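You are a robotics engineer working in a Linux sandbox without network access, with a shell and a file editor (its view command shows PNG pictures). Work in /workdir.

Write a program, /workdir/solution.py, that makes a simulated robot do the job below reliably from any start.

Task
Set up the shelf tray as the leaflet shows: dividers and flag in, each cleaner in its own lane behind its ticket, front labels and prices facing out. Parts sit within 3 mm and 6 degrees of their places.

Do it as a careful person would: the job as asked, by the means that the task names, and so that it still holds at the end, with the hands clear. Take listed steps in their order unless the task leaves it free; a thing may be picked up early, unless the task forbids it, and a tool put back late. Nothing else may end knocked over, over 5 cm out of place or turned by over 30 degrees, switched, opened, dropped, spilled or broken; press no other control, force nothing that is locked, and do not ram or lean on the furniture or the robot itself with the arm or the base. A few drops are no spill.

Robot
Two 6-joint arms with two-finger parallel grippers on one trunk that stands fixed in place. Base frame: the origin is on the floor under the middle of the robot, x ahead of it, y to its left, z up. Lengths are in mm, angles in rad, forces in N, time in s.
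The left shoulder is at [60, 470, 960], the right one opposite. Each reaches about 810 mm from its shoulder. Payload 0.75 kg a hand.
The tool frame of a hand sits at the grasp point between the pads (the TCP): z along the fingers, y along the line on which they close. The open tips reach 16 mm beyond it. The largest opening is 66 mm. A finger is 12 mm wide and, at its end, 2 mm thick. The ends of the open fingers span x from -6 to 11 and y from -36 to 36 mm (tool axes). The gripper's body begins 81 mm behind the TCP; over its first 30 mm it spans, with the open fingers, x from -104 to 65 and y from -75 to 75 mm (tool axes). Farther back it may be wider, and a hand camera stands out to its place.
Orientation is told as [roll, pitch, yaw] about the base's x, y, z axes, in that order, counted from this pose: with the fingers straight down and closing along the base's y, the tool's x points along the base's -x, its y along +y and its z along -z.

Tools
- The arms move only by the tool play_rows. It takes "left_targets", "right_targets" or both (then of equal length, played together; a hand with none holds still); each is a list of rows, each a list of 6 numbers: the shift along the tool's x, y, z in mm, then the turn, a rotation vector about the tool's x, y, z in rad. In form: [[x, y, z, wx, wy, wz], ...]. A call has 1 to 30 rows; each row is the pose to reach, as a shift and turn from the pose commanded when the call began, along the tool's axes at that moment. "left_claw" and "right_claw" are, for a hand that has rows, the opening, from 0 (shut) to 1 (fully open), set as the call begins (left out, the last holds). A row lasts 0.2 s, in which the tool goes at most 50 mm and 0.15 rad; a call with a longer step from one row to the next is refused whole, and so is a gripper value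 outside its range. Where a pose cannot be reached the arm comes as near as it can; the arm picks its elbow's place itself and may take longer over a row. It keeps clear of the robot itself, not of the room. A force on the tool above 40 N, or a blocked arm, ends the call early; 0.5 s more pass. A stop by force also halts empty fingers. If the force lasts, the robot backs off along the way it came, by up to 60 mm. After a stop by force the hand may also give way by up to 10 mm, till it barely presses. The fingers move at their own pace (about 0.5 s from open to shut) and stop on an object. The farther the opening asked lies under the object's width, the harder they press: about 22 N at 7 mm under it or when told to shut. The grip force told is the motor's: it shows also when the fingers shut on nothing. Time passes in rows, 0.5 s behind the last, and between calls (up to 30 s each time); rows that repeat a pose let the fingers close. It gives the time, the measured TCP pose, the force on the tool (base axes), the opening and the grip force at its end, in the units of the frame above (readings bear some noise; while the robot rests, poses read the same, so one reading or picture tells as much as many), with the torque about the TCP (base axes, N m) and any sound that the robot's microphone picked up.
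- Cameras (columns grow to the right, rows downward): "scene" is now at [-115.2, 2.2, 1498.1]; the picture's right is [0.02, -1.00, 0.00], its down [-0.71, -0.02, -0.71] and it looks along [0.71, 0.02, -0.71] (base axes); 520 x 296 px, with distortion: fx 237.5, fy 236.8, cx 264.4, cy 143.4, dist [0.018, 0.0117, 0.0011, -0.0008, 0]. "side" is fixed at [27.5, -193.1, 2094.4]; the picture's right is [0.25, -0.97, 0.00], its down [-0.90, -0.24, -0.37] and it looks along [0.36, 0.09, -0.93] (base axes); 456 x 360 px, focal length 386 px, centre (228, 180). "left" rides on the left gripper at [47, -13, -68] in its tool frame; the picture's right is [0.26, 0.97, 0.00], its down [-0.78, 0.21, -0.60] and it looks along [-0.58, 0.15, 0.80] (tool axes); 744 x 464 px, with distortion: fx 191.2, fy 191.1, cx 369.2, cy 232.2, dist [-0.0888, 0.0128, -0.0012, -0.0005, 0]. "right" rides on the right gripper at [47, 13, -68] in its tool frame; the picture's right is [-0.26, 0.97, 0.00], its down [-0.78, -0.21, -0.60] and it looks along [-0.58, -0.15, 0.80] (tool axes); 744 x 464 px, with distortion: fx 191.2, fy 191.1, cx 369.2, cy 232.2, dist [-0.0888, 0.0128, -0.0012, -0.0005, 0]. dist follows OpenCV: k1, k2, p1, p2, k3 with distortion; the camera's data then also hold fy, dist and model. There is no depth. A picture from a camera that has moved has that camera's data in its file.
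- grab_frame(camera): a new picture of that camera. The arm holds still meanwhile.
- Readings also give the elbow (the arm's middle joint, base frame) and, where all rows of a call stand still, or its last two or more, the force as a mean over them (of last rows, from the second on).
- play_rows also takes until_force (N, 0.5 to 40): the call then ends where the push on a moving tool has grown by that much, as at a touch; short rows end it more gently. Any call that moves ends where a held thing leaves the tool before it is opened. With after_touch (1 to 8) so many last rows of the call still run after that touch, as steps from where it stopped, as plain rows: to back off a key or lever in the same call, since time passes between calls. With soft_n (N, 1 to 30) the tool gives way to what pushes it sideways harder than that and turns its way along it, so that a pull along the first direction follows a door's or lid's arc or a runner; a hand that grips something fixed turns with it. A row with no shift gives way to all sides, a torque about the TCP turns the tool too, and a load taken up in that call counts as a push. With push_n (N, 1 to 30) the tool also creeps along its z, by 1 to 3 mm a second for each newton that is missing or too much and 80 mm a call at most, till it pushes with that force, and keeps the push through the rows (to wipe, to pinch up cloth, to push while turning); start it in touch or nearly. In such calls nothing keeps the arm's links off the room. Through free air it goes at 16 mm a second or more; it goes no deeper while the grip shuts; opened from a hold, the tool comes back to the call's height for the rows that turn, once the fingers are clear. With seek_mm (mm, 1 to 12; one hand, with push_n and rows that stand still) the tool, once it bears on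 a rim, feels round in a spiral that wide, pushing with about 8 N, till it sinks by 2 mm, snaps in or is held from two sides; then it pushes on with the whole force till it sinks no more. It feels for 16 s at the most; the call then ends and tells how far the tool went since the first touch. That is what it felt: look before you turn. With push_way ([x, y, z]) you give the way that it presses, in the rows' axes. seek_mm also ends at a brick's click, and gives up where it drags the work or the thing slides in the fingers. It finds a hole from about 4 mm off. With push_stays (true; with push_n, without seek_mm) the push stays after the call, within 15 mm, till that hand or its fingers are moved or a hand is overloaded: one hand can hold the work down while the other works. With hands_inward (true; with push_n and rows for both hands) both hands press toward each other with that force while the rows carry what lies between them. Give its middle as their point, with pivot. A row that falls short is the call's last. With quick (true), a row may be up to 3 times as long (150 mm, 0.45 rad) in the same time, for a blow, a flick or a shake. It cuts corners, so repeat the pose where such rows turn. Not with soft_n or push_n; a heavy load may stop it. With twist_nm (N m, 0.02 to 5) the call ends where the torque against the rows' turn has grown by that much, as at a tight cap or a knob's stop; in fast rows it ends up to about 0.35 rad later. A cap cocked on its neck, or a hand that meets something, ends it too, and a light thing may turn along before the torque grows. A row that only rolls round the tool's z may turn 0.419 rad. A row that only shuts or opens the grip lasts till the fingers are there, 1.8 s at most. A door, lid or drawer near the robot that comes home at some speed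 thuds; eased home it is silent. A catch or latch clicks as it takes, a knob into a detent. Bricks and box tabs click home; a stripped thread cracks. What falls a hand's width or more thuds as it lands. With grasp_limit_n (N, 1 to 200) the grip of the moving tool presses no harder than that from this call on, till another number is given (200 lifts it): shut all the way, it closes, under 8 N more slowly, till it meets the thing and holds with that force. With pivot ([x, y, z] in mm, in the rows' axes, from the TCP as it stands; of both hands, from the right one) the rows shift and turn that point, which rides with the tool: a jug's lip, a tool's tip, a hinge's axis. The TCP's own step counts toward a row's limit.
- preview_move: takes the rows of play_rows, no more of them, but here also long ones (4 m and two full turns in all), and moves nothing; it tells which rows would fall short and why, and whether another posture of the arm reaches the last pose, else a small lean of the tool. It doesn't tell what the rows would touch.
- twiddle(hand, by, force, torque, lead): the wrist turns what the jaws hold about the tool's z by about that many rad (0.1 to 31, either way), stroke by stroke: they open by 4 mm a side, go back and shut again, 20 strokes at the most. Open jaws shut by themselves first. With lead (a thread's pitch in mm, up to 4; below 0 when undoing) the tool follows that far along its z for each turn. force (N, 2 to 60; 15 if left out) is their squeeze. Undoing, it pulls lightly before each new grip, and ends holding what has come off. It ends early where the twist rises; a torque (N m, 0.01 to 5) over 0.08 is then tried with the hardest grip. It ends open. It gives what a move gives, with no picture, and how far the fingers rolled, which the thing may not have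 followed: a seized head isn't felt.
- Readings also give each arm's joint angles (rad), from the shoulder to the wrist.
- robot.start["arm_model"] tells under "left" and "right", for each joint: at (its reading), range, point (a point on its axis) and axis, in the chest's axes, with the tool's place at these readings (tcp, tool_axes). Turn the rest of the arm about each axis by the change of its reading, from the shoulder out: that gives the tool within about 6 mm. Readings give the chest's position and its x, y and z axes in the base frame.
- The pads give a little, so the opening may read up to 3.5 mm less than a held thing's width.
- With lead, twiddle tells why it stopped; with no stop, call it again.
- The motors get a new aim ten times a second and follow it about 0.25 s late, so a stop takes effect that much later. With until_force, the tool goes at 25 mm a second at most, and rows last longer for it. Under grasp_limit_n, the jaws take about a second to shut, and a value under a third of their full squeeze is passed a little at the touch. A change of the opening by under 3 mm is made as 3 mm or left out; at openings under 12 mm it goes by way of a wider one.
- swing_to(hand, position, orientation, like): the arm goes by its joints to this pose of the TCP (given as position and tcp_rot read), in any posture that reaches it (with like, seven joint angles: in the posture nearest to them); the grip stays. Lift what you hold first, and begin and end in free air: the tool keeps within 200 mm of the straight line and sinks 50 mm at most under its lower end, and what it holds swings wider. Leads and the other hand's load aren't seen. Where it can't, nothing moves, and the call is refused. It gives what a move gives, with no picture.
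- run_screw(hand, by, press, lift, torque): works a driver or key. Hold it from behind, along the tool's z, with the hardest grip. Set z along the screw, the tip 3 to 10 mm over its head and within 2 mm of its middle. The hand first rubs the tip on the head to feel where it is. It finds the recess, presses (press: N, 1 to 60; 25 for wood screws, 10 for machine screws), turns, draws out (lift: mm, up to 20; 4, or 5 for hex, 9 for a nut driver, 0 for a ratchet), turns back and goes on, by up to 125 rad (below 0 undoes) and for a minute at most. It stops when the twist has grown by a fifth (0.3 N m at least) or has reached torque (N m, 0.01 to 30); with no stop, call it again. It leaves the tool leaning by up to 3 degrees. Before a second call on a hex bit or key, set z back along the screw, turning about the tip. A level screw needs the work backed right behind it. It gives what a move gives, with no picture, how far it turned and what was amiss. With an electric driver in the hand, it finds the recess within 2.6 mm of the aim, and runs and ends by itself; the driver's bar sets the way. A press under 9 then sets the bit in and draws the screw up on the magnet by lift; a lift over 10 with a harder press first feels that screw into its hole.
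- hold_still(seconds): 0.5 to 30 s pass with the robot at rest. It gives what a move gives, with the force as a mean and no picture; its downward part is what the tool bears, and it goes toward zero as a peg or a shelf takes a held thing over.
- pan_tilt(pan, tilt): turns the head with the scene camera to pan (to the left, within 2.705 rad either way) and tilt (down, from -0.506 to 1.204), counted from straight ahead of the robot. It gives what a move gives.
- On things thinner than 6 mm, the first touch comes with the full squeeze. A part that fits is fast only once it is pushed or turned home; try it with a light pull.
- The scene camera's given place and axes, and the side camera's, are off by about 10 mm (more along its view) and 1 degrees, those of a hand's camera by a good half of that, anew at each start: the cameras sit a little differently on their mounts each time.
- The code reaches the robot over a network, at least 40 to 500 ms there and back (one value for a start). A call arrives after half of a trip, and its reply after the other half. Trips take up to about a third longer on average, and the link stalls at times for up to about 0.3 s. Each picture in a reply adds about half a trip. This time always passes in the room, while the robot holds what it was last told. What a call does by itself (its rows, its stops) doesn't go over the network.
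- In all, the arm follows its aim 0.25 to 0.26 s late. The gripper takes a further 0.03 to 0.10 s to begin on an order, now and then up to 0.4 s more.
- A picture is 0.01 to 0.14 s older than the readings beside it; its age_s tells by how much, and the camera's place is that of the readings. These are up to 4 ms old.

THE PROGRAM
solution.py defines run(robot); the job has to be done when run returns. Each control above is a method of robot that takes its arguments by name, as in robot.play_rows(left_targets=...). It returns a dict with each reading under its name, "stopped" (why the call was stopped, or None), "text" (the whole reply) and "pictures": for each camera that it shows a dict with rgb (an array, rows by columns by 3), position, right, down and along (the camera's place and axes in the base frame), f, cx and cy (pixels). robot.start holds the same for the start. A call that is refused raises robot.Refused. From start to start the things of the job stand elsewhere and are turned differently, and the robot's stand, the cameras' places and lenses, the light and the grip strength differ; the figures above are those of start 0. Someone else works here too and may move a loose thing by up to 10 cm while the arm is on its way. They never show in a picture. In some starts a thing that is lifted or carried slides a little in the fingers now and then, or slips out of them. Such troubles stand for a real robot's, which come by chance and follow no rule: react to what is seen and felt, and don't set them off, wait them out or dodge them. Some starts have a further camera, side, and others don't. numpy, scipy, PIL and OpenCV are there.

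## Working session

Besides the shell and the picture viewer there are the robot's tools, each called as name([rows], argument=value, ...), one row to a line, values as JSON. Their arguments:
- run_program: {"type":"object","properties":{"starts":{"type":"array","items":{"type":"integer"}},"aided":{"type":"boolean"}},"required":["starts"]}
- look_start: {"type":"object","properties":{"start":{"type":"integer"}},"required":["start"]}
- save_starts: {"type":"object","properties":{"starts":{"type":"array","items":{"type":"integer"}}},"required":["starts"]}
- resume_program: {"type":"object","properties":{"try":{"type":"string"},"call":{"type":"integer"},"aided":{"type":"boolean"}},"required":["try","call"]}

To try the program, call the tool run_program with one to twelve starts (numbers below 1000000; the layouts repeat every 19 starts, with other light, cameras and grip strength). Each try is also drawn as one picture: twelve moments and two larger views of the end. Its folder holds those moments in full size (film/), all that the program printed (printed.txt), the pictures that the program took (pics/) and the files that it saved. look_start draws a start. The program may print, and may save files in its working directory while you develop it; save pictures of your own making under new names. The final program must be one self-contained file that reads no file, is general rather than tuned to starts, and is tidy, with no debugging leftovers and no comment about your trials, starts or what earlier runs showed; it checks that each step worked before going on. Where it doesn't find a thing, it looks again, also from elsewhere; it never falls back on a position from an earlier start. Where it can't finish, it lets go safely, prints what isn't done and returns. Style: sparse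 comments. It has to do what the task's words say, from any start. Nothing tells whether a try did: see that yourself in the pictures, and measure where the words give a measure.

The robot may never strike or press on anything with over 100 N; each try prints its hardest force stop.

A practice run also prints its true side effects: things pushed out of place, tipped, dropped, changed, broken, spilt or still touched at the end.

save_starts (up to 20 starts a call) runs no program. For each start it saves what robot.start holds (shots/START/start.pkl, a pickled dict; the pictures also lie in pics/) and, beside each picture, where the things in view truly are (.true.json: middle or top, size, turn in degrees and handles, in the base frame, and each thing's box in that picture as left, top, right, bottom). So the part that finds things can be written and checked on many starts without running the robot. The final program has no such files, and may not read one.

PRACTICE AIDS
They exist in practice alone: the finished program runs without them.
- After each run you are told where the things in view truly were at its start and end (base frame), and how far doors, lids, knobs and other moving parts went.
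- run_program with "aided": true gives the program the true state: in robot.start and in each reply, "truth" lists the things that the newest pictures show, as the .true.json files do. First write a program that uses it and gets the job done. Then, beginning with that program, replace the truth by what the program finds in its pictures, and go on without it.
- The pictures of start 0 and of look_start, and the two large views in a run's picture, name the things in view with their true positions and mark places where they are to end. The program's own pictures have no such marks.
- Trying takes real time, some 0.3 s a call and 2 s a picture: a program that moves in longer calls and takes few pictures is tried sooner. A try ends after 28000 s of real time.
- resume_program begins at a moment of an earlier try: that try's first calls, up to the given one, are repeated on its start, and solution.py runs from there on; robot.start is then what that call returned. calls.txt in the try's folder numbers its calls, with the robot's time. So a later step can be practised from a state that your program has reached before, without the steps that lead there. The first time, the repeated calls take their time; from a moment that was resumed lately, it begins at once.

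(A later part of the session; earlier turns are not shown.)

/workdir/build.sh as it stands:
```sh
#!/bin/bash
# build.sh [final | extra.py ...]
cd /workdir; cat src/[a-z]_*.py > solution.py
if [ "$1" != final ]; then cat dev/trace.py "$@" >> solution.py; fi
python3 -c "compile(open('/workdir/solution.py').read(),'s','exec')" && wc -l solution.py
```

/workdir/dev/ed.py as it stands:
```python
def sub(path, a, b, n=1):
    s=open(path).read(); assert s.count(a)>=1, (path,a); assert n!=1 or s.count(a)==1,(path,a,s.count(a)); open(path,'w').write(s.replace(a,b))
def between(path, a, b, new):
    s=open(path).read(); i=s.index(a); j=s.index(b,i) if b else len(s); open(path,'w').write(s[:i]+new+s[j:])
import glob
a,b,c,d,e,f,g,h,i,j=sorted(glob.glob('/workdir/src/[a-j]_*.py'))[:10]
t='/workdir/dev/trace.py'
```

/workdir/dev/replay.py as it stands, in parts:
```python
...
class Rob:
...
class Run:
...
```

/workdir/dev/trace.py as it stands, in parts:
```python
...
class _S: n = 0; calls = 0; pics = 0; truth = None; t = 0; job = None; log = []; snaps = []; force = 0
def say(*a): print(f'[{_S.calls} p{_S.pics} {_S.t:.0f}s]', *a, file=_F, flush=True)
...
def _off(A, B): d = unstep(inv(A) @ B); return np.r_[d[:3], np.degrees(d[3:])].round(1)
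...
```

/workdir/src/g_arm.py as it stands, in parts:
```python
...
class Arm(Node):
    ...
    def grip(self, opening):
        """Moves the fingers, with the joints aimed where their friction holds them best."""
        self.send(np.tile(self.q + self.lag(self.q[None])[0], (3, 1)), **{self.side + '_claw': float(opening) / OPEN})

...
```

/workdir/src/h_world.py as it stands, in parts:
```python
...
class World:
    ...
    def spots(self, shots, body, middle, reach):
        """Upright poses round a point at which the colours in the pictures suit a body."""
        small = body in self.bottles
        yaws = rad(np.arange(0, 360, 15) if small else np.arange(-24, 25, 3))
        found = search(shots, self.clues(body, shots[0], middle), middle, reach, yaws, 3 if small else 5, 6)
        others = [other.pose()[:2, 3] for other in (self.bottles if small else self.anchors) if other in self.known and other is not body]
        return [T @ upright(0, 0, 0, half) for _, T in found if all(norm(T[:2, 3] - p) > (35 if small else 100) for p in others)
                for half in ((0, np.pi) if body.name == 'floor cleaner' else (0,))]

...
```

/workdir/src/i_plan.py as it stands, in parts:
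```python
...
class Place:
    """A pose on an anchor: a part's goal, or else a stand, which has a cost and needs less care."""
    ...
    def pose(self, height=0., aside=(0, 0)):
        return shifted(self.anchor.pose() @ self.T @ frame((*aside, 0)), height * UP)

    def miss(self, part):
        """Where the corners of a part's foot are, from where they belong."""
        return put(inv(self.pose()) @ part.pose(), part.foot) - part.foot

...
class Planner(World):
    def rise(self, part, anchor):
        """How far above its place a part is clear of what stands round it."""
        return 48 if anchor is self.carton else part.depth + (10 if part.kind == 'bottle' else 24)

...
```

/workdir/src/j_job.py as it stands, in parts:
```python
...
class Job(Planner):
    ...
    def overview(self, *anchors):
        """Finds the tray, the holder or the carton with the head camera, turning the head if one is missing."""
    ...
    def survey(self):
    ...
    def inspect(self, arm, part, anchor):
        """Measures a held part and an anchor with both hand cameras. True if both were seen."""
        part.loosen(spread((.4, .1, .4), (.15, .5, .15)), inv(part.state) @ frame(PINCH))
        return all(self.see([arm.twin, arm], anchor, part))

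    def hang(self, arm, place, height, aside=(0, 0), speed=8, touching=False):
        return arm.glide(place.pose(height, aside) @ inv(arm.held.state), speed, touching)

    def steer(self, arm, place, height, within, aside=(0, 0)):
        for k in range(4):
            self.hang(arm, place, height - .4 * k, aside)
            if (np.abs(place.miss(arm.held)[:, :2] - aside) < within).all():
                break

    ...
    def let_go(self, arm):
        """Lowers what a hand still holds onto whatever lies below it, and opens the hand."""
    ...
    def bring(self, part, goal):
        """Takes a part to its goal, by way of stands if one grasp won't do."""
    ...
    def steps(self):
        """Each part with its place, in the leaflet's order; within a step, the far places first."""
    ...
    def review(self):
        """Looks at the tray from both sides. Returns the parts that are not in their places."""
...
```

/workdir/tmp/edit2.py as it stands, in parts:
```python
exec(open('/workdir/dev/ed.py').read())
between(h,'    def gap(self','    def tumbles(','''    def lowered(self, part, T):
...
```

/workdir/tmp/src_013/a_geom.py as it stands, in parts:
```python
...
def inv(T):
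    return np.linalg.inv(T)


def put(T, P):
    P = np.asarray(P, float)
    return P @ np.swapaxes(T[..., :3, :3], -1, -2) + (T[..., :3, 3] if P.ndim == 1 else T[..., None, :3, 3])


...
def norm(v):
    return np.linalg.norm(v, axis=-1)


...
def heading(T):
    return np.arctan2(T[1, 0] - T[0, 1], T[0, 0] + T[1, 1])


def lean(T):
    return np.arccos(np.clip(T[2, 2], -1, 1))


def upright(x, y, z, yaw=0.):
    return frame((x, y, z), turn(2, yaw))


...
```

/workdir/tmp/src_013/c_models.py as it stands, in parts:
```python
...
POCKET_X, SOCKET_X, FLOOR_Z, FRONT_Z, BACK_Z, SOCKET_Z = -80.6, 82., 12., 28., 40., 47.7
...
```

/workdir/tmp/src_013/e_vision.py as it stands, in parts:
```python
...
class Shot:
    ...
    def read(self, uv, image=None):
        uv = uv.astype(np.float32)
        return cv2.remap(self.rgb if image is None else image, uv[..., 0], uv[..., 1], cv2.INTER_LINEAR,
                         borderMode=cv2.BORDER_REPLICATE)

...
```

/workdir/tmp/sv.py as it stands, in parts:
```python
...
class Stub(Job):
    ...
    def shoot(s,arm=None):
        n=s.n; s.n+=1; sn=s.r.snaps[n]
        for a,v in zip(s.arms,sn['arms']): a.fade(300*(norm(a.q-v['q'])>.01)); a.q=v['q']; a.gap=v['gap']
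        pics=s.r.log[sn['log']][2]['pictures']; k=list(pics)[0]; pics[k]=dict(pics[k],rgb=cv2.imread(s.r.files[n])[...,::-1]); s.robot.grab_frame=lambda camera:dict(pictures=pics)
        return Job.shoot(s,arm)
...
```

View /workdir/tmp/a.png

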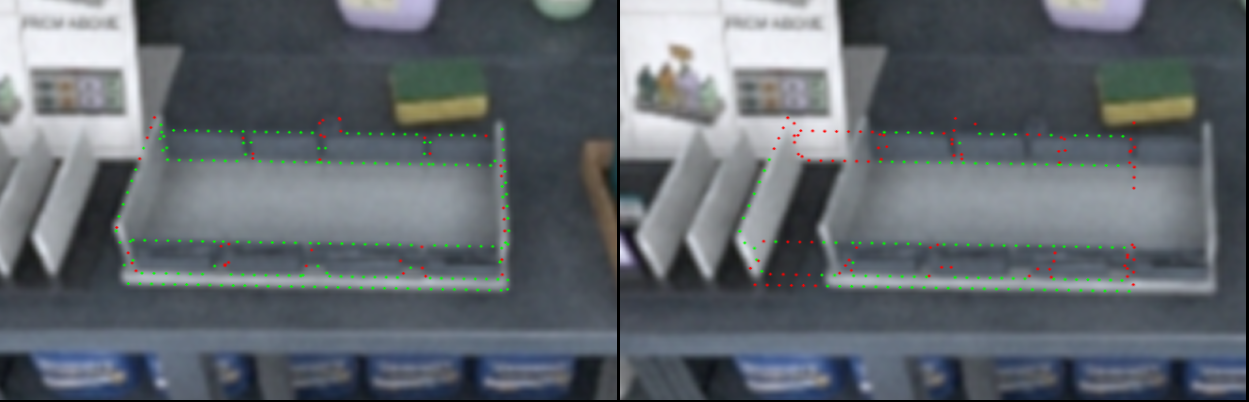

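```bash
cd /workdir; cat > tmp/edit3.py <<'EOF'
exec(open('/workdir/dev/ed.py').read())
sub(h,"yaws, 3 if small else 5, 6)","yaws, *((3, 6) if small else (5, 16)))")
EOF
python3 tmp/edit3.py; cat > tmp/sv2.py <<'EOF'
src=open('/workdir/tmp/sv.py').read().split('for name in')[0]; exec(src)
for name in sys.argv[1:]:
  r=Run(name); out=[]
  for rep in range(4):
    j=Stub(Rob(r.d['start'])); j.r,j.n=r,0; j.robot.pan_tilt=lambda **a:0; t0=time.process_time()
    j.overview(*j.anchors); sh=j.shoot.__func__ and None
    out.append(np.r_[[np.r_[b.pose()[:2,3],np.degrees(heading(b.pose()))] for b in j.anchors]].ravel())
  print(name,np.ptp(out,axis=0).round(),round(time.process_time()-t0,1))
EOF
export OMP_NUM_THREADS=1; python3 tmp/sv2.py 013_start{30,29,32,33,34,35} 012_start2{0,1,2,3} > tmp/o1.txt 2>&1 & python3 tmp/sv2.py 013_start{36,37,42,44,46,47} 012_start2{5,6,7,8} > tmp/o2.txt 2>&1; wait; cat tmp/o1.txt tmp/o2.txt | tail -30
```

```text
013_start30 [0. 1. 0. 0. 1. 0. 0. 0. 0.] 1.1
013_start29 [2. 3. 0. 4. 1. 0. 1. 3. 0.] 2.5
013_start32 [0. 1. 0. 1. 1. 0. 0. 2. 0.] 1.1
013_start33 [0. 1. 0. 0. 1. 0. 0. 1. 0.] 1.2
013_start34 [2. 2. 0. 1. 1. 1. 3. 3. 0.] 1.2
013_start35 [0. 0. 0. 0. 0. 0. 0. 1. 0.] 1.2
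012_start20 [0. 0. 0. 0. 0. 0. 0. 0. 0.] 1.1
012_start21 [0. 0. 0. 0. 1. 0. 0. 0. 0.] 1.3
012_start22 [1. 1. 0. 1. 1. 0. 0. 1. 0.] 1.2
Traceback (most recent call last):
  File "/workdir/tmp/sv2.py", line 6, in <module>
    j.overview(*j.anchors); sh=j.shoot.__func__ and None
    ~~~~~~~~~~^^^^^^^^^^^^
  File "/workdir/src/j_job.py", line 44, in overview
    shots = [self.shoot()]
             ~~~~~~~~~~^^
  File "<string>", line 8, in shoot
IndexError: list index out of range
013_start36 [0. 1. 0. 0. 1. 0. 1. 1. 0.] 1.3
013_start37 [1. 0. 0. 2. 1. 0. 1. 1. 0.] 2.4
013_start42 [1. 1. 0. 1. 1. 0. 2. 1. 0.] 2.0
013_start44 [1. 0. 0. 1. 1. 0. 0. 0. 0.] 1.2
013_start46 [1. 1. 0. 1. 2. 0. 1. 1. 0.] 2.1
013_start47 [0. 0. 0. 0. 0. 0. 0. 1. 0.] 1.1
012_start25 [1. 1. 0. 1. 1. 0. 1. 0. 0.] 1.3
012_start26 [1. 1. 0. 2. 1. 0. 1. 2. 0.] 1.2
012_start27 [1. 1. 0. 1. 1. 0. 0. 1. 0.] 2.3
012_start28 [0. 0. 0. 0. 1. 0. 0. 1. 0.] 1.3
```

```bash
cd /workdir; cat > tmp/exp1.py <<'EOF'

# ---- experiment: deliberate drops of plates; two ways to set a bottle down
_rng = np.random.default_rng(int(_time.time() * 1e6) % 2**31)
_insp = Job.inspect
def _insp2(s, arm, part, anchor):
    if anchor is s.holder and part.kind in ('divider', 'ticket') and not hasattr(part, 'dropped'):
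        part.dropped = True
        if _rng.random() < .75:
            say(' DROP', part.name, (inv(anchor.pose()) @ part.pose())[:3, 3], _off(anchor.pose(), part.pose())[3:])
            arm.grip(8); arm.grip(0)
    return _insp(s, arm, part, anchor)
Job.inspect = _insp2
_find = Job.find
def _find2(s, part, doubted=False):
    try: _find(s, part, doubted)
    finally:
        if doubted:
            key = part.name.split()[0]; m = put(part.pose(), part.shape.middle)
            t = min([t for t in _S.truth if key in t['name']], key=lambda t: norm(t['centre'] - m), default=None)
            say(' FELL', part.name, 'bel', m, round(np.degrees(lean(part.pose()))), 'true', t and (t['centre'], t['tilt'], t['yaw']))
Job.find = _find2
_bring = Job.bring
def _bring2(s, part, goal):
    try: _bring(s, part, goal)
    except Stuck as e:
        say(' SKIP', e)
        for arm in s.arms:
            if arm.held: s.let_go(arm)
Job.bring = _bring2
_standA = Job.stand
def _standB(s, arm, part, place):
    if not place.final or _rng.random() < .5:
        say(' VARIANT A'); return _standA(s, arm, part, place)
    say(' VARIANT B'); rise = s.rise(part, place.anchor)
    s.steer(arm, place, rise - 3, 2.5); s.hang(arm, place, rise / 2, speed=12); s.steer(arm, place, 7, 2)
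    for k in range(6):
        if k % 2 == 0 and not s.inspect(arm, part, place.anchor): return False
        s.hang(arm, place, -1.2, speed=5, touching=True); miss = place.miss(part)
        if norm(miss[:, :2].mean(0)) < 1.3 + .1 * k: return True
        s.hang(arm, place, 5, speed=5, touching=True)
    return False
Job.stand = _standB
def _work(s):
    s.survey()
    for part, (x, y) in s.steps():
        goal = Place(s.tray, upright(x, y, FLOOR_Z), final=True); s.bring(part, goal); s.done[part] = goal
    s.review()
Job.work = _work
EOF
./build.sh tmp/exp1.py
```

```text
2035 solution.py
```

run_program(starts=[29,30,35,37,42,44,47,48,50,52,55,58], aided=true)

```text
start 29: the program ran to its end; ended at 1582 s after 834 calls; force stops 0; side effects: none; picture: runs/014_start29/film.png
truly, at the start (base frame, mm): shelf tray middle [361.0, 21.0, 904.0], turned -98.0 degrees; lane divider middle [339.0, 350.0, 916.0], turned -88.0 degrees; lane divider middle [341.0, 310.0, 916.0], turned -88.0 degrees; lane divider middle [342.0, 270.0, 916.0], turned -88.0 degrees; teal price ticket middle [326.0, 407.0, 909.0], turned -88.0 degrees; yellow price ticket middle [279.0, 476.0, 909.0], turned -88.0 degrees; purple price ticket middle [282.0, 405.0, 909.0], turned -88.0 degrees; green price ticket middle [323.0, 477.0, 909.0], turned -88.0 degrees; offer flag middle [384.0, 470.0, 1001.0], turned -88.0 degrees; small bathroom cleaner bottle middle [347.0, -219.0, 969.0], turned -86.0 degrees; small floor cleaner jug middle [343.0, -313.0, 973.0], turned -97.0 degrees; small bleach bottle middle [340.0, -404.0, 956.0], turned -22.0 degrees; small toilet cleaner bottle middle [338.0, -480.0, 959.0], turned -116.0 degrees; small toilet cleaner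 bottle middle [433.0, -226.0, 959.0], turned 80.0 degrees; small bleach bottle middle [429.0, -311.0, 956.0], turned -132.0 degrees; small bathroom cleaner bottle middle [427.0, -382.0, 969.0], turned -12.0 degrees
truly, at the end (base frame, mm): shelf tray middle [361.0, 21.0, 904.0], turned -98.0 degrees; lane divider middle [372.0, 100.0, 921.0], turned -98.0 degrees; lane divider middle [362.0, 29.0, 921.0], turned -98.0 degrees; lane divider middle [347.0, -73.0, 921.0], turned -98.0 degrees; teal price ticket middle [298.0, 153.0, 913.0], turned -98.0 degrees; yellow price ticket middle [287.0, 75.0, 913.0], turned -98.0 degrees; purple price ticket middle [275.0, -11.0, 913.0], turned -98.0 degrees; green price ticket middle [263.0, -96.0, 913.0], turned -98.0 degrees; offer flag middle [442.0, 10.0, 1005.0], turned -99.0 degrees; small bathroom cleaner bottle middle [387.0, 61.0, 978.0], turned -98.0 degrees; small floor cleaner jug middle [379.0, -26.0, 981.0], turned -98.0 degrees; small bleach bottle middle [374.0, -111.0, 964.0], turned -97.0 degrees; small toilet cleaner bottle middle [397.0, 138.0, 967.0], turned -98.0 degrees; small toilet cleaner bottle middle [345.0, 147.0, 967.0], turned -95.0 degrees; small bleach bottle middle [314.0, -102.0, 964.0], turned -95.0 degrees; small bathroom cleaner bottle middle [333.0, 69.0, 978.0], turned -98.0 degrees
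The tray is set up.

start 30: the program ran to its end; ended at 1863 s after 919 calls; force stops 0; side effects: none; picture: runs/014_start30/film.png
truly, at the start (base frame, mm): shelf tray middle [396.0, -4.0, 904.0], turned -92.0 degrees; lane divider middle [385.0, 300.0, 916.0], turned -90.0 degrees; lane divider middle [385.0, 260.0, 916.0], turned -90.0 degrees; lane divider middle [385.0, 220.0, 916.0], turned -90.0 degrees; teal price ticket middle [375.0, 357.0, 909.0], turned -90.0 degrees; yellow price ticket middle [330.0, 428.0, 909.0], turned -90.0 degrees; purple price ticket middle [330.0, 357.0, 909.0], turned -90.0 degrees; green price ticket middle [375.0, 428.0, 909.0], turned -90.0 degrees; offer flag middle [435.0, 418.0, 1001.0], turned -90.0 degrees; small bathroom cleaner bottle middle [368.0, -295.0, 969.0], turned -88.0 degrees; small floor cleaner jug middle [361.0, -389.0, 973.0], turned -99.0 degrees; small bleach bottle middle [354.0, -480.0, 956.0], turned -24.0 degrees; small toilet cleaner bottle middle [350.0, -555.0, 959.0], turned -118.0 degrees; small toilet cleaner bottle middle [453.0, -305.0, 959.0], turned 78.0 degrees; small bleach bottle middle [447.0, -390.0, 956.0], turned -134.0 degrees; small bathroom cleaner bottle middle [442.0, -461.0, 969.0], turned -14.0 degrees
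truly, at the end (base frame, mm): shelf tray middle [396.0, -4.0, 904.0], turned -92.0 degrees; lane divider middle [400.0, 75.0, 921.0], turned -92.0 degrees; lane divider middle [396.0, 4.0, 921.0], turned -92.0 degrees; lane divider middle [392.0, -98.0, 921.0], turned -92.0 degrees; teal price ticket middle [320.0, 121.0, 913.0], turned -92.0 degrees; yellow price ticket middle [318.0, 43.0, 913.0], turned -92.0 degrees; purple price ticket middle [314.0, -44.0, 913.0], turned -92.0 degrees; green price ticket middle [311.0, -129.0, 913.0], turned -92.0 degrees; offer flag middle [478.0, -7.0, 1005.0], turned -93.0 degrees; small bathroom cleaner bottle middle [418.0, 38.0, 978.0], turned -92.0 degrees; small floor cleaner jug middle [417.0, -49.0, 981.0], turned -93.0 degrees; small bleach bottle middle [421.0, -134.0, 964.0], turned -93.0 degrees; small toilet cleaner bottle middle [422.0, 118.0, 967.0], turned -93.0 degrees; small toilet cleaner bottle middle [367.0, 120.0, 967.0], turned -92.0 degrees; small bleach bottle middle [360.0, -130.0, 964.0], turned -91.0 degrees; small bathroom cleaner bottle middle [363.0, 41.0, 978.0], turned -92.0 degrees
The tray is set up.

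start 35: the program ran to its end; ended at 1572 s after 870 calls; force stops 0; side effects: none; picture: runs/014_start35/film.png
truly, at the start (base frame, mm): shelf tray middle [413.0, 40.0, 904.0], turned -89.0 degrees; lane divider middle [388.0, 363.0, 916.0], turned -85.0 degrees; lane divider middle [392.0, 323.0, 916.0], turned -85.0 degrees; lane divider middle [395.0, 283.0, 916.0], turned -85.0 degrees; teal price ticket middle [374.0, 418.0, 909.0], turned -85.0 degrees; yellow price ticket middle [323.0, 485.0, 909.0], turned -85.0 degrees; purple price ticket middle [329.0, 415.0, 909.0], turned -85.0 degrees; green price ticket middle [368.0, 489.0, 909.0], turned -85.0 degrees; offer flag middle [428.0, 484.0, 1001.0], turned -85.0 degrees; small bathroom cleaner bottle middle [368.0, -229.0, 969.0], turned -88.0 degrees; small floor cleaner jug middle [361.0, -323.0, 973.0], turned -99.0 degrees; small bleach bottle middle [355.0, -414.0, 956.0], turned -24.0 degrees; small toilet cleaner bottle middle [350.0, -489.0, 959.0], turned -118.0 degrees; small toilet cleaner bottle middle [454.0, -239.0, 959.0], turned 78.0 degrees; small bleach bottle middle [448.0, -324.0, 956.0], turned -134.0 degrees; small bathroom cleaner bottle middle [443.0, -395.0, 969.0], turned -14.0 degrees
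truly, at the end (base frame, mm): shelf tray middle [413.0, 40.0, 904.0], turned -89.0 degrees; lane divider middle [394.0, 329.0, 904.0], turned 66.0 degrees; lane divider middle [412.0, 47.0, 921.0], turned -89.0 degrees; lane divider middle [415.0, -54.0, 921.0], turned -89.0 degrees; teal price ticket middle [331.0, 159.0, 913.0], turned -89.0 degrees; yellow price ticket middle [332.0, 82.0, 913.0], turned -89.0 degrees; purple price ticket middle [333.0, -5.0, 913.0], turned -89.0 degrees; green price ticket middle [335.0, -91.0, 913.0], turned -89.0 degrees; offer flag middle [495.0, 41.0, 1005.0], turned -89.0 degrees; small bathroom cleaner bottle middle [432.0, 84.0, 978.0], turned -89.0 degrees; small floor cleaner jug middle [438.0, -4.0, 981.0], turned -89.0 degrees; small bleach bottle middle [444.0, -90.0, 964.0], turned -89.0 degrees; small toilet cleaner bottle middle [432.0, 163.0, 967.0], turned -87.0 degrees; small toilet cleaner bottle middle [377.0, 162.0, 967.0], turned -89.0 degrees; small bleach bottle middle [385.0, -89.0, 964.0], turned -87.0 degrees; small bathroom cleaner bottle middle [377.0, 83.0, 978.0], turned -89.0 degrees
The tray is set up.

start 37: the program ran to its end; ended at 2248 s after 957 calls; force stops 7, the hardest at 40 N; side effects: none; picture: runs/014_start37/film.png
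truly, at the start (base frame, mm): shelf tray middle [510.0, 98.0, 904.0], turned -91.0 degrees; lane divider middle [485.0, 400.0, 916.0], turned -90.0 degrees; lane divider middle [485.0, 360.0, 916.0], turned -90.0 degrees; lane divider middle [485.0, 320.0, 916.0], turned -90.0 degrees; teal price ticket middle [475.0, 457.0, 909.0], turned -90.0 degrees; yellow price ticket middle [430.0, 528.0, 909.0], turned -90.0 degrees; purple price ticket middle [430.0, 457.0, 909.0], turned -90.0 degrees; green price ticket middle [475.0, 528.0, 909.0], turned -90.0 degrees; offer flag middle [535.0, 518.0, 1001.0], turned -90.0 degrees; small bathroom cleaner bottle middle [449.0, -210.0, 969.0], turned -78.0 degrees; small floor cleaner jug middle [459.0, -304.0, 973.0], turned -89.0 degrees; small bleach bottle middle [469.0, -394.0, 956.0], turned -14.0 degrees; small toilet cleaner bottle middle [478.0, -470.0, 959.0], turned -108.0 degrees; small toilet cleaner bottle middle [535.0, -205.0, 959.0], turned 88.0 degrees; small bleach bottle middle [544.0, -290.0, 956.0], turned -124.0 degrees; small bathroom cleaner bottle middle [552.0, -360.0, 969.0], turned -4.0 degrees
truly, at the end (base frame, mm): shelf tray middle [510.0, 97.0, 904.0], turned -91.0 degrees; lane divider middle [511.0, 176.0, 921.0], turned -91.0 degrees; lane divider middle [510.0, 105.0, 920.0], turned -92.0 degrees; lane divider middle [508.0, 2.0, 921.0], turned -91.0 degrees; teal price ticket middle [432.0, 222.0, 913.0], turned -91.0 degrees; yellow price ticket middle [430.0, 144.0, 913.0], turned -91.0 degrees; purple price ticket middle [428.0, 55.0, 913.0], turned -91.0 degrees; green price ticket middle [426.0, -30.0, 913.0], turned -91.0 degrees; offer flag middle [591.0, 95.0,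 1005.0], turned -91.0 degrees; small bathroom cleaner bottle middle [530.0, 140.0, 978.0], turned -92.0 degrees; small floor cleaner jug middle [533.0, 52.0, 981.0], turned -92.0 degrees; small bleach bottle middle [538.0, -32.0, 964.0], turned -90.0 degrees; small toilet cleaner bottle middle [533.0, 220.0, 967.0], turned -91.0 degrees; small toilet cleaner bottle middle [478.0, 222.0, 967.0], turned -91.0 degrees; small bleach bottle middle [477.0, -31.0, 964.0], turned -89.0 degrees; small bathroom cleaner bottle middle [476.0, 140.0, 978.0], turned -91.0 degrees
The tray is set up.

start 42: the program ran to its end; ended at 1754 s after 942 calls; force stops 0; side effects: none; picture: runs/014_start42/film.png
truly, at the start (base frame, mm): shelf tray middle [506.0, 40.0, 904.0], turned -83.0 degrees; lane divider middle [485.0, 353.0, 916.0], turned -94.0 degrees; lane divider middle [482.0, 313.0, 916.0], turned -94.0 degrees; lane divider middle [479.0, 273.0, 916.0], turned -94.0 degrees; teal price ticket middle [479.0, 410.0, 909.0], turned -94.0 degrees; yellow price ticket middle [440.0, 484.0, 909.0], turned -94.0 degrees; purple price ticket middle [434.0, 414.0, 909.0], turned -94.0 degrees; green price ticket middle [484.0, 481.0, 909.0], turned -94.0 degrees; offer flag middle [544.0, 467.0, 1001.0], turned -94.0 degrees; small bathroom cleaner bottle middle [493.0, -208.0, 969.0], turned -91.0 degrees; small floor cleaner jug middle [481.0, -301.0, 973.0], turned -102.0 degrees; small bleach bottle middle [470.0, -392.0, 956.0], turned -27.0 degrees; small toilet cleaner bottle middle [462.0, -467.0, 959.0], turned -121.0 degrees; small toilet cleaner bottle middle [577.0, -222.0, 959.0], turned 75.0 degrees; small bleach bottle middle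 [567.0, -307.0, 956.0], turned -137.0 degrees; small bathroom cleaner bottle middle [559.0, -377.0, 969.0], turned -17.0 degrees
truly, at the end (base frame, mm): shelf tray middle [506.0, 40.0, 904.0], turned -83.0 degrees; lane divider middle [497.0, 119.0, 921.0], turned -83.0 degrees; lane divider middle [505.0, 48.0, 921.0], turned -83.0 degrees; lane divider middle [517.0, -54.0, 921.0], turned -83.0 degrees; teal price ticket middle [512.0, 409.0, 886.0], turned -98.0 degrees; yellow price ticket middle [421.0, 74.0, 913.0], turned -83.0 degrees; purple price ticket middle [431.0, -12.0, 913.0], turned -83.0 degrees; green price ticket middle [441.0, -98.0, 913.0], turned -83.0 degrees; offer flag middle [589.0, 50.0, 1006.0], turned -83.0 degrees; small bathroom cleaner bottle middle [520.0, 85.0, 978.0], turned -83.0 degrees; small floor cleaner jug middle [534.0, 0.0, 981.0], turned -82.0 degrees; small bleach bottle middle [551.0, -83.0, 964.0], turned -84.0 degrees; small toilet cleaner bottle middle [511.0, 164.0, 967.0], turned -83.0 degrees; small toilet cleaner bottle middle [456.0, 158.0, 967.0], turned -83.0 degrees; small bleach bottle middle [492.0, -92.0, 964.0], turned -81.0 degrees; small bathroom cleaner bottle middle [465.0, 79.0, 978.0], turned -83.0 degrees
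The tray is set up.

start 44: the program ran to its end; ended at 1639 s after 876 calls; force stops 0; side effects: none; picture: runs/014_start44/film.png
truly, at the start (base frame, mm): shelf tray middle [407.0, 86.0, 904.0], turned -99.0 degrees; lane divider middle [371.0, 403.0, 916.0], turned -88.0 degrees; lane divider middle [373.0, 364.0, 916.0], turned -88.0 degrees; lane divider middle [374.0, 324.0, 916.0], turned -88.0 degrees; teal price ticket middle [359.0, 460.0, 909.0], turned -88.0 degrees; yellow price ticket middle [312.0, 529.0, 909.0], turned -88.0 degrees; purple price ticket middle [314.0, 458.0, 909.0], turned -88.0 degrees; green price ticket middle [357.0, 531.0, 909.0], turned -88.0 degrees; offer flag middle [417.0, 523.0, 1001.0], turned -88.0 degrees; small bathroom cleaner bottle middle [364.0, -161.0, 969.0], turned -83.0 degrees; small floor cleaner jug middle [366.0, -255.0, 973.0], turned -94.0 degrees; small bleach bottle middle [369.0, -346.0, 956.0], turned -19.0 degrees; small toilet cleaner bottle middle [371.0, -422.0, 959.0], turned -113.0 degrees; small toilet cleaner bottle middle [450.0, -163.0, 959.0], turned 83.0 degrees; small bleach bottle middle [452.0, -248.0, 956.0], turned -129.0 degrees; small bathroom cleaner bottle middle [454.0, -319.0, 969.0], turned -9.0 degrees
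truly, at the end (base frame, mm): shelf tray middle [407.0, 86.0, 904.0], turned -99.0 degrees; lane divider middle [420.0, 164.0, 921.0], turned -99.0 degrees; lane divider middle [408.0, 93.0, 921.0], turned -99.0 degrees; lane divider middle [392.0, -8.0, 921.0], turned -100.0 degrees; teal price ticket middle [347.0, 219.0, 913.0], turned -99.0 degrees; yellow price ticket middle [334.0, 141.0, 913.0], turned -99.0 degrees; purple price ticket middle [320.0, 56.0, 913.0], turned -99.0 degrees; green price ticket middle [306.0, -28.0, 913.0], turned -99.0 degrees; offer flag middle [487.0, 73.0, 1005.0], turned -99.0 degrees; small bathroom cleaner bottle middle [433.0, 125.0, 978.0], turned -99.0 degrees; small floor cleaner jug middle [423.0, 38.0, 981.0], turned -99.0 degrees; small bleach bottle middle [416.0, -46.0, 964.0], turned -97.0 degrees; small toilet cleaner bottle middle [447.0, 202.0, 967.0], turned -99.0 degrees; small toilet cleaner bottle middle [393.0, 211.0, 967.0], turned -99.0 degrees; small bleach bottle middle [356.0, -36.0, 964.0], turned -98.0 degrees; small bathroom cleaner bottle middle [380.0, 134.0, 978.0], turned -99.0 degrees
The tray is set up.

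start 47: the program ran to its end; ended at 1948 s after 890 calls; force stops 0; side effects: none; picture: runs/014_start47/film.png
truly, at the start (base frame, mm): shelf tray middle [415.0, 52.0, 904.0], turned -97.0 degrees; lane divider middle [373.0, 404.0, 916.0], turned -89.0 degrees; lane divider middle [373.0, 364.0, 916.0], turned -89.0 degrees; lane divider middle [374.0, 324.0, 916.0], turned -89.0 degrees; teal price ticket middle [362.0, 461.0, 909.0], turned -89.0 degrees; yellow price ticket middle [316.0, 532.0, 909.0], turned -89.0 degrees; purple price ticket middle [317.0, 461.0, 909.0], turned -89.0 degrees; green price ticket middle [361.0, 532.0, 909.0], turned -89.0 degrees; offer flag middle [421.0, 523.0, 1001.0], turned -89.0 degrees; small bathroom cleaner bottle middle [364.0, -206.0, 969.0], turned -89.0 degrees; small floor cleaner jug middle [356.0, -300.0, 973.0], turned -100.0 degrees; small bleach bottle middle [348.0, -390.0, 956.0], turned -25.0 degrees; small toilet cleaner bottle middle [342.0, -466.0, 959.0], turned -119.0 degrees; small toilet cleaner bottle middle [449.0, -217.0, 959.0], turned 77.0 degrees; small bleach bottle middle [442.0, -302.0, 956.0], turned -135.0 degrees; small bathroom cleaner bottle middle [436.0, -373.0, 969.0], turned -15.0 degrees
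truly, at the end (base frame, mm): shelf tray middle [415.0, 52.0, 904.0], turned -97.0 degrees; lane divider middle [425.0, 130.0, 921.0], turned -97.0 degrees; lane divider middle [417.0, 59.0, 921.0], turned -97.0 degrees; lane divider middle [404.0, -42.0, 921.0], turned -97.0 degrees; teal price ticket middle [350.0, 182.0, 913.0], turned -97.0 degrees; yellow price ticket middle [341.0, 104.0, 913.0], turned -97.0 degrees; purple price ticket middle [330.0, 18.0, 913.0], turned -97.0 degrees; green price ticket middle [320.0, -68.0, 913.0], turned -97.0 degrees; offer flag middle [494.0, 42.0, 1006.0], turned -97.0 degrees; small bathroom cleaner bottle middle [441.0, 93.0, 978.0], turned -97.0 degrees; small floor cleaner jug middle [435.0, 5.0, 981.0], turned -97.0 degrees; small bleach bottle middle [430.0, -80.0, 964.0], turned -97.0 degrees; small toilet cleaner bottle middle [450.0, 170.0, 967.0], turned -98.0 degrees; small toilet cleaner bottle middle [396.0, 176.0, 967.0], turned -96.0 degrees; small bleach bottle middle [370.0, -73.0, 964.0], turned -95.0 degrees; small bathroom cleaner bottle middle [386.0, 100.0, 978.0], turned -97.0 degrees
The tray is set up.

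start 48: the program ran to its end; ended at 1875 s after 885 calls; force stops 0; side effects: none; picture: runs/014_start48/film.png
truly, at the start (base frame, mm): shelf tray middle [361.0, 21.0, 904.0], turned -98.0 degrees; lane divider middle [339.0, 350.0, 916.0], turned -88.0 degrees; lane divider middle [341.0, 310.0, 916.0], turned -88.0 degrees; lane divider middle [342.0, 270.0, 916.0], turned -88.0 degrees; teal price ticket middle [327.0, 406.0, 909.0], turned -88.0 degrees; yellow price ticket middle [279.0, 476.0, 909.0], turned -88.0 degrees; purple price ticket middle [282.0, 405.0, 909.0], turned -88.0 degrees; green price ticket middle [324.0, 477.0, 909.0], turned -88.0 degrees; offer flag middle [384.0, 470.0, 1001.0], turned -88.0 degrees; small bathroom cleaner bottle middle [347.0, -219.0, 969.0], turned -86.0 degrees; small floor cleaner jug middle [343.0, -313.0, 973.0], turned -97.0 degrees; small bleach bottle middle [340.0, -404.0, 956.0], turned -22.0 degrees; small toilet cleaner bottle middle [338.0, -480.0, 959.0], turned -116.0 degrees; small toilet cleaner bottle middle [433.0, -227.0, 959.0], turned 80.0 degrees; small bleach bottle middle [429.0, -311.0, 956.0], turned -132.0 degrees; small bathroom cleaner bottle middle [427.0, -382.0, 969.0], turned -12.0 degrees
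truly, at the end (base frame, mm): shelf tray middle [361.0, 21.0, 904.0], turned -98.0 degrees; lane divider middle [372.0, 100.0, 921.0], turned -98.0 degrees; lane divider middle [363.0, 28.0, 921.0], turned -98.0 degrees; lane divider middle [349.0, -72.0, 921.0], turned -98.0 degrees; teal price ticket middle [298.0, 152.0, 913.0], turned -98.0 degrees; yellow price ticket middle [288.0, 75.0, 913.0], turned -98.0 degrees; purple price ticket middle [275.0, -11.0, 913.0], turned -98.0 degrees; green price ticket middle [264.0, -96.0, 913.0], turned -98.0 degrees; offer flag middle [442.0, 10.0, 1005.0], turned -99.0 degrees; small bathroom cleaner bottle middle [387.0, 62.0, 978.0], turned -98.0 degrees; small floor cleaner jug middle [379.0, -26.0, 981.0], turned -97.0 degrees; small bleach bottle middle [374.0, -111.0, 964.0], turned -97.0 degrees; small toilet cleaner bottle middle [399.0, 140.0, 967.0], turned -98.0 degrees; small toilet cleaner bottle middle [345.0, 147.0, 967.0], turned -97.0 degrees; small bleach bottle middle [314.0, -103.0, 964.0], turned -96.0 degrees; small bathroom cleaner bottle middle [330.0, 67.0, 978.0], turned -99.0 degrees
The tray is set up.

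start 50: the program ran to its end; ended at 1531 s after 813 calls; force stops 0; side effects: none; picture: runs/014_start50/film.png
truly, at the start (base frame, mm): shelf tray middle [428.0, 52.0, 904.0], turned -93.0 degrees; lane divider middle [380.0, 351.0, 916.0], turned -87.0 degrees; lane divider middle [382.0, 311.0, 916.0], turned -87.0 degrees; lane divider middle [384.0, 271.0, 916.0], turned -87.0 degrees; teal price ticket middle [367.0, 408.0, 909.0], turned -87.0 degrees; yellow price ticket middle [319.0, 476.0, 909.0], turned -87.0 degrees; purple price ticket middle [322.0, 405.0, 909.0], turned -87.0 degrees; green price ticket middle [364.0, 479.0, 909.0], turned -87.0 degrees; offer flag middle [424.0, 472.0, 1001.0], turned -87.0 degrees; small bathroom cleaner bottle middle [357.0, -220.0, 969.0], turned -79.0 degrees; small floor cleaner jug middle [365.0, -313.0, 973.0], turned -90.0 degrees; small bleach bottle middle [374.0, -404.0, 956.0], turned -15.0 degrees; small toilet cleaner bottle middle [382.0, -479.0, 959.0], turned -109.0 degrees; small toilet cleaner bottle middle [443.0, -216.0, 959.0], turned 87.0 degrees; small bleach bottle middle [451.0, -300.0, 956.0], turned -125.0 degrees; small bathroom cleaner bottle middle [457.0, -371.0, 969.0], turned -5.0 degrees
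truly, at the end (base frame, mm): shelf tray middle [428.0, 52.0, 904.0], turned -93.0 degrees; lane divider middle [432.0, 131.0, 921.0], turned -93.0 degrees; lane divider middle [429.0, 59.0, 921.0], turned -93.0 degrees; lane divider middle [424.0, -43.0, 921.0], turned -93.0 degrees; teal price ticket middle [354.0, 177.0, 913.0], turned -93.0 degrees; yellow price ticket middle [350.0, 99.0, 913.0], turned -93.0 degrees; purple price ticket middle [346.0, 12.0, 913.0], turned -93.0 degrees; green price ticket middle [341.0, -73.0, 913.0], turned -93.0 degrees; offer flag middle [510.0, 47.0, 1005.0], turned -93.0 degrees; small bathroom cleaner bottle middle [450.0, 93.0, 978.0], turned -93.0 degrees; small floor cleaner jug middle [449.0, 7.0, 981.0], turned -93.0 degrees; small bleach bottle middle [452.0, -79.0, 964.0], turned -93.0 degrees; small toilet cleaner bottle middle [454.0, 172.0, 967.0], turned -93.0 degrees; small toilet cleaner bottle middle [401.0, 176.0, 967.0], turned -93.0 degrees; small bleach bottle middle [391.0, -75.0, 964.0], turned -91.0 degrees; small bathroom cleaner bottle middle [396.0, 97.0, 978.0], turned -93.0 degrees
The tray is set up.

start 52: the program ran to its end; ended at 1511 s after 757 calls; force stops 0; side effects: ln ticket floor on the floor; picture: runs/014_start52/film.png
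truly, at the start (base frame, mm): shelf tray middle [438.0, -6.0, 904.0], turned -86.0 degrees; lane divider middle [427.0, 299.0, 916.0], turned -96.0 degrees; lane divider middle [423.0, 259.0, 916.0], turned -96.0 degrees; lane divider middle [419.0, 219.0, 916.0], turned -96.0 degrees; teal price ticket middle [423.0, 356.0, 909.0], turned -96.0 degrees; yellow price ticket middle [385.0, 431.0, 909.0], turned -96.0 degrees; purple price ticket middle [378.0, 361.0, 909.0], turned -96.0 degrees; green price ticket middle [429.0, 427.0, 909.0], turned -96.0 degrees; offer flag middle [488.0, 411.0, 1001.0], turned -96.0 degrees; small bathroom cleaner bottle middle [438.0, -256.0, 969.0], turned -80.0 degrees; small floor cleaner jug middle [444.0, -350.0, 973.0], turned -91.0 degrees; small bleach bottle middle [450.0, -441.0, 956.0], turned -16.0 degrees; small toilet cleaner bottle middle [455.0, -517.0, 959.0], turned -110.0 degrees; small toilet cleaner bottle middle [524.0, -255.0, 959.0], turned 86.0 degrees; small bleach bottle middle [530.0, -340.0, 956.0], turned -126.0 degrees; small bathroom cleaner bottle middle [534.0, -411.0, 969.0], turned -6.0 degrees
truly, at the end (base frame, mm): shelf tray middle [438.0, -6.0, 904.0], turned -86.0 degrees; lane divider middle [424.0, 292.0, 903.0], turned -96.0 degrees; lane divider middle [421.0, 229.0, 904.0], turned 73.0 degrees; lane divider middle [445.0, -101.0, 921.0], turned -86.0 degrees; teal price ticket middle [350.0, 109.0, 913.0], turned -87.0 degrees; yellow price ticket middle [355.0, 32.0, 913.0], turned -86.0 degrees; green price ticket middle [366.0, -140.0, 913.0], turned -86.0 degrees; offer flag middle [520.0, -1.0, 1005.0], turned -86.0 degrees; small bathroom cleaner bottle middle [456.0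, 40.0, 978.0], turned -86.0 degrees; small floor cleaner jug middle [464.0, -49.0, 981.0], turned -86.0 degrees; small bleach bottle middle [477.0, -132.0, 964.0], turned -86.0 degrees; small toilet cleaner bottle middle [451.0, 118.0, 967.0], turned -85.0 degrees; small toilet cleaner bottle middle [396.0, 113.0, 967.0], turned -88.0 degrees; small bleach bottle middle [417.0, -137.0, 964.0], turned -88.0 degrees; small bathroom cleaner bottle middle [399.0, 35.0, 978.0], turned -86.0 degrees; small floor cleaner jug middle [408.0, -53.0, 981.0], turned -86.0 degrees
The tray is set up.

start 55: the program ran to its end; ended at 1716 s after 877 calls; force stops 0; side effects: none; picture: runs/014_start55/film.png
truly, at the start (base frame, mm): shelf tray middle [381.0, 39.0, 904.0], turned -89.0 degrees; lane divider middle [379.0, 355.0, 916.0], turned -91.0 degrees; lane divider middle [378.0, 315.0, 916.0], turned -91.0 degrees; lane divider middle [377.0, 275.0, 916.0], turned -91.0 degrees; teal price ticket middle [371.0, 412.0, 909.0], turned -91.0 degrees; yellow price ticket middle [327.0, 484.0, 909.0], turned -91.0 degrees; purple price ticket middle [326.0, 413.0, 909.0], turned -91.0 degrees; green price ticket middle [372.0, 483.0, 909.0], turned -91.0 degrees; offer flag middle [432.0, 471.0, 1001.0], turned -91.0 degrees; small bathroom cleaner bottle middle [394.0, -212.0, 969.0], turned -92.0 degrees; small floor cleaner jug middle [381.0, -305.0, 973.0], turned -103.0 degrees; small bleach bottle middle [368.0, -395.0, 956.0], turned -28.0 degrees; small toilet cleaner bottle middle [359.0, -471.0, 959.0], turned -122.0 degrees; small toilet cleaner bottle middle [478.0, -228.0, 959.0], turned 74.0 degrees; small bleach bottle middle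 [467.0, -312.0, 956.0], turned -138.0 degrees; small bathroom cleaner bottle middle [457.0, -382.0, 969.0], turned -18.0 degrees
truly, at the end (base frame, mm): shelf tray middle [381.0, 39.0, 904.0], turned -89.0 degrees; lane divider middle [380.0, 118.0, 921.0], turned -89.0 degrees; lane divider middle [381.0, 46.0, 921.0], turned -89.0 degrees; lane divider middle [382.0, -56.0, 921.0], turned -89.0 degrees; teal price ticket middle [298.0, 159.0, 913.0], turned -89.0 degrees; yellow price ticket middle [300.0, 81.0, 913.0], turned -89.0 degrees; purple price ticket middle [301.0, -6.0, 913.0], turned -89.0 degrees; green price ticket middle [303.0, -91.0, 913.0], turned -89.0 degrees; offer flag middle [463.0, 40.0, 1005.0], turned -90.0 degrees; small bathroom cleaner bottle middle [399.0, 82.0, 978.0], turned -89.0 degrees; small floor cleaner jug middle [406.0, -4.0, 981.0], turned -89.0 degrees; small bleach bottle middle [413.0, -90.0, 964.0], turned -89.0 degrees; small toilet cleaner bottle middle [400.0, 160.0, 967.0], turned -89.0 degrees; small toilet cleaner bottle middle [345.0, 161.0, 967.0], turned -88.0 degrees; small bleach bottle middle [354.0, -90.0, 964.0], turned -86.0 degrees; small bathroom cleaner bottle middle [344.0, 80.0, 978.0], turned -89.0 degrees
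The tray is set up.

start 58: the program ran to its end; ended at 1814 s after 958 calls; force stops 0; side effects: none; picture: runs/014_start58/film.png
truly, at the start (base frame, mm): shelf tray middle [501.0, 55.0, 904.0], turned -91.0 degrees; lane divider middle [485.0, 351.0, 916.0], turned -89.0 degrees; lane divider middle [486.0, 311.0, 916.0], turned -89.0 degrees; lane divider middle [487.0, 271.0, 916.0], turned -89.0 degrees; teal price ticket middle [473.0, 408.0, 909.0], turned -89.0 degrees; yellow price ticket middle [427.0, 478.0, 909.0], turned -89.0 degrees; purple price ticket middle [428.0, 407.0, 909.0], turned -89.0 degrees; green price ticket middle [472.0, 479.0, 909.0], turned -89.0 degrees; offer flag middle [532.0, 470.0, 1001.0], turned -89.0 degrees; small bathroom cleaner bottle middle [494.0, -215.0, 969.0], turned -95.0 degrees; small floor cleaner jug middle [475.0, -307.0, 973.0], turned -106.0 degrees; small bleach bottle middle [458.0, -396.0, 956.0], turned -31.0 degrees; small toilet cleaner bottle middle [444.0, -471.0, 959.0], turned -125.0 degrees; small toilet cleaner bottle middle [577.0, -235.0, 959.0], turned 71.0 degrees; small bleach bottle middle [561.0, -319.0, 956.0], turned -141.0 degrees; small bathroom cleaner bottle middle [547.0, -388.0, 969.0], turned -21.0 degrees
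truly, at the end (base frame, mm): shelf tray middle [501.0, 55.0, 904.0], turned -91.0 degrees; lane divider middle [503.0, 134.0, 921.0], turned -90.0 degrees; lane divider middle [501.0, 62.0, 921.0], turned -90.0 degrees; lane divider middle [501.0, -40.0, 921.0], turned -91.0 degrees; teal price ticket middle [422.0, 178.0, 913.0], turned -90.0 degrees; yellow price ticket middle [421.0, 98.0, 913.0], turned -91.0 degrees; purple price ticket middle [420.0, 11.0, 913.0], turned -90.0 degrees; green price ticket middle [420.0, -74.0, 913.0], turned -91.0 degrees; offer flag middle [583.0, 55.0, 1005.0], turned -91.0 degrees; small bathroom cleaner bottle middle [522.0, 98.0, 978.0], turned -91.0 degrees; small floor cleaner jug middle [525.0, 10.0, 981.0], turned -89.0 degrees; small bleach bottle middle [530.0, -75.0, 964.0], turned -90.0 degrees; small toilet cleaner bottle middle [523.0, 177.0, 967.0], turned -89.0 degrees; small toilet cleaner bottle middle [467.0, 178.0, 967.0], turned -90.0 degrees; small bleach bottle middle [471.0, -74.0, 964.0], turned -89.0 degrees; small bathroom cleaner bottle middle [466.0, 98.0, 978.0], turned -90.0 degrees
The tray is set up.
```

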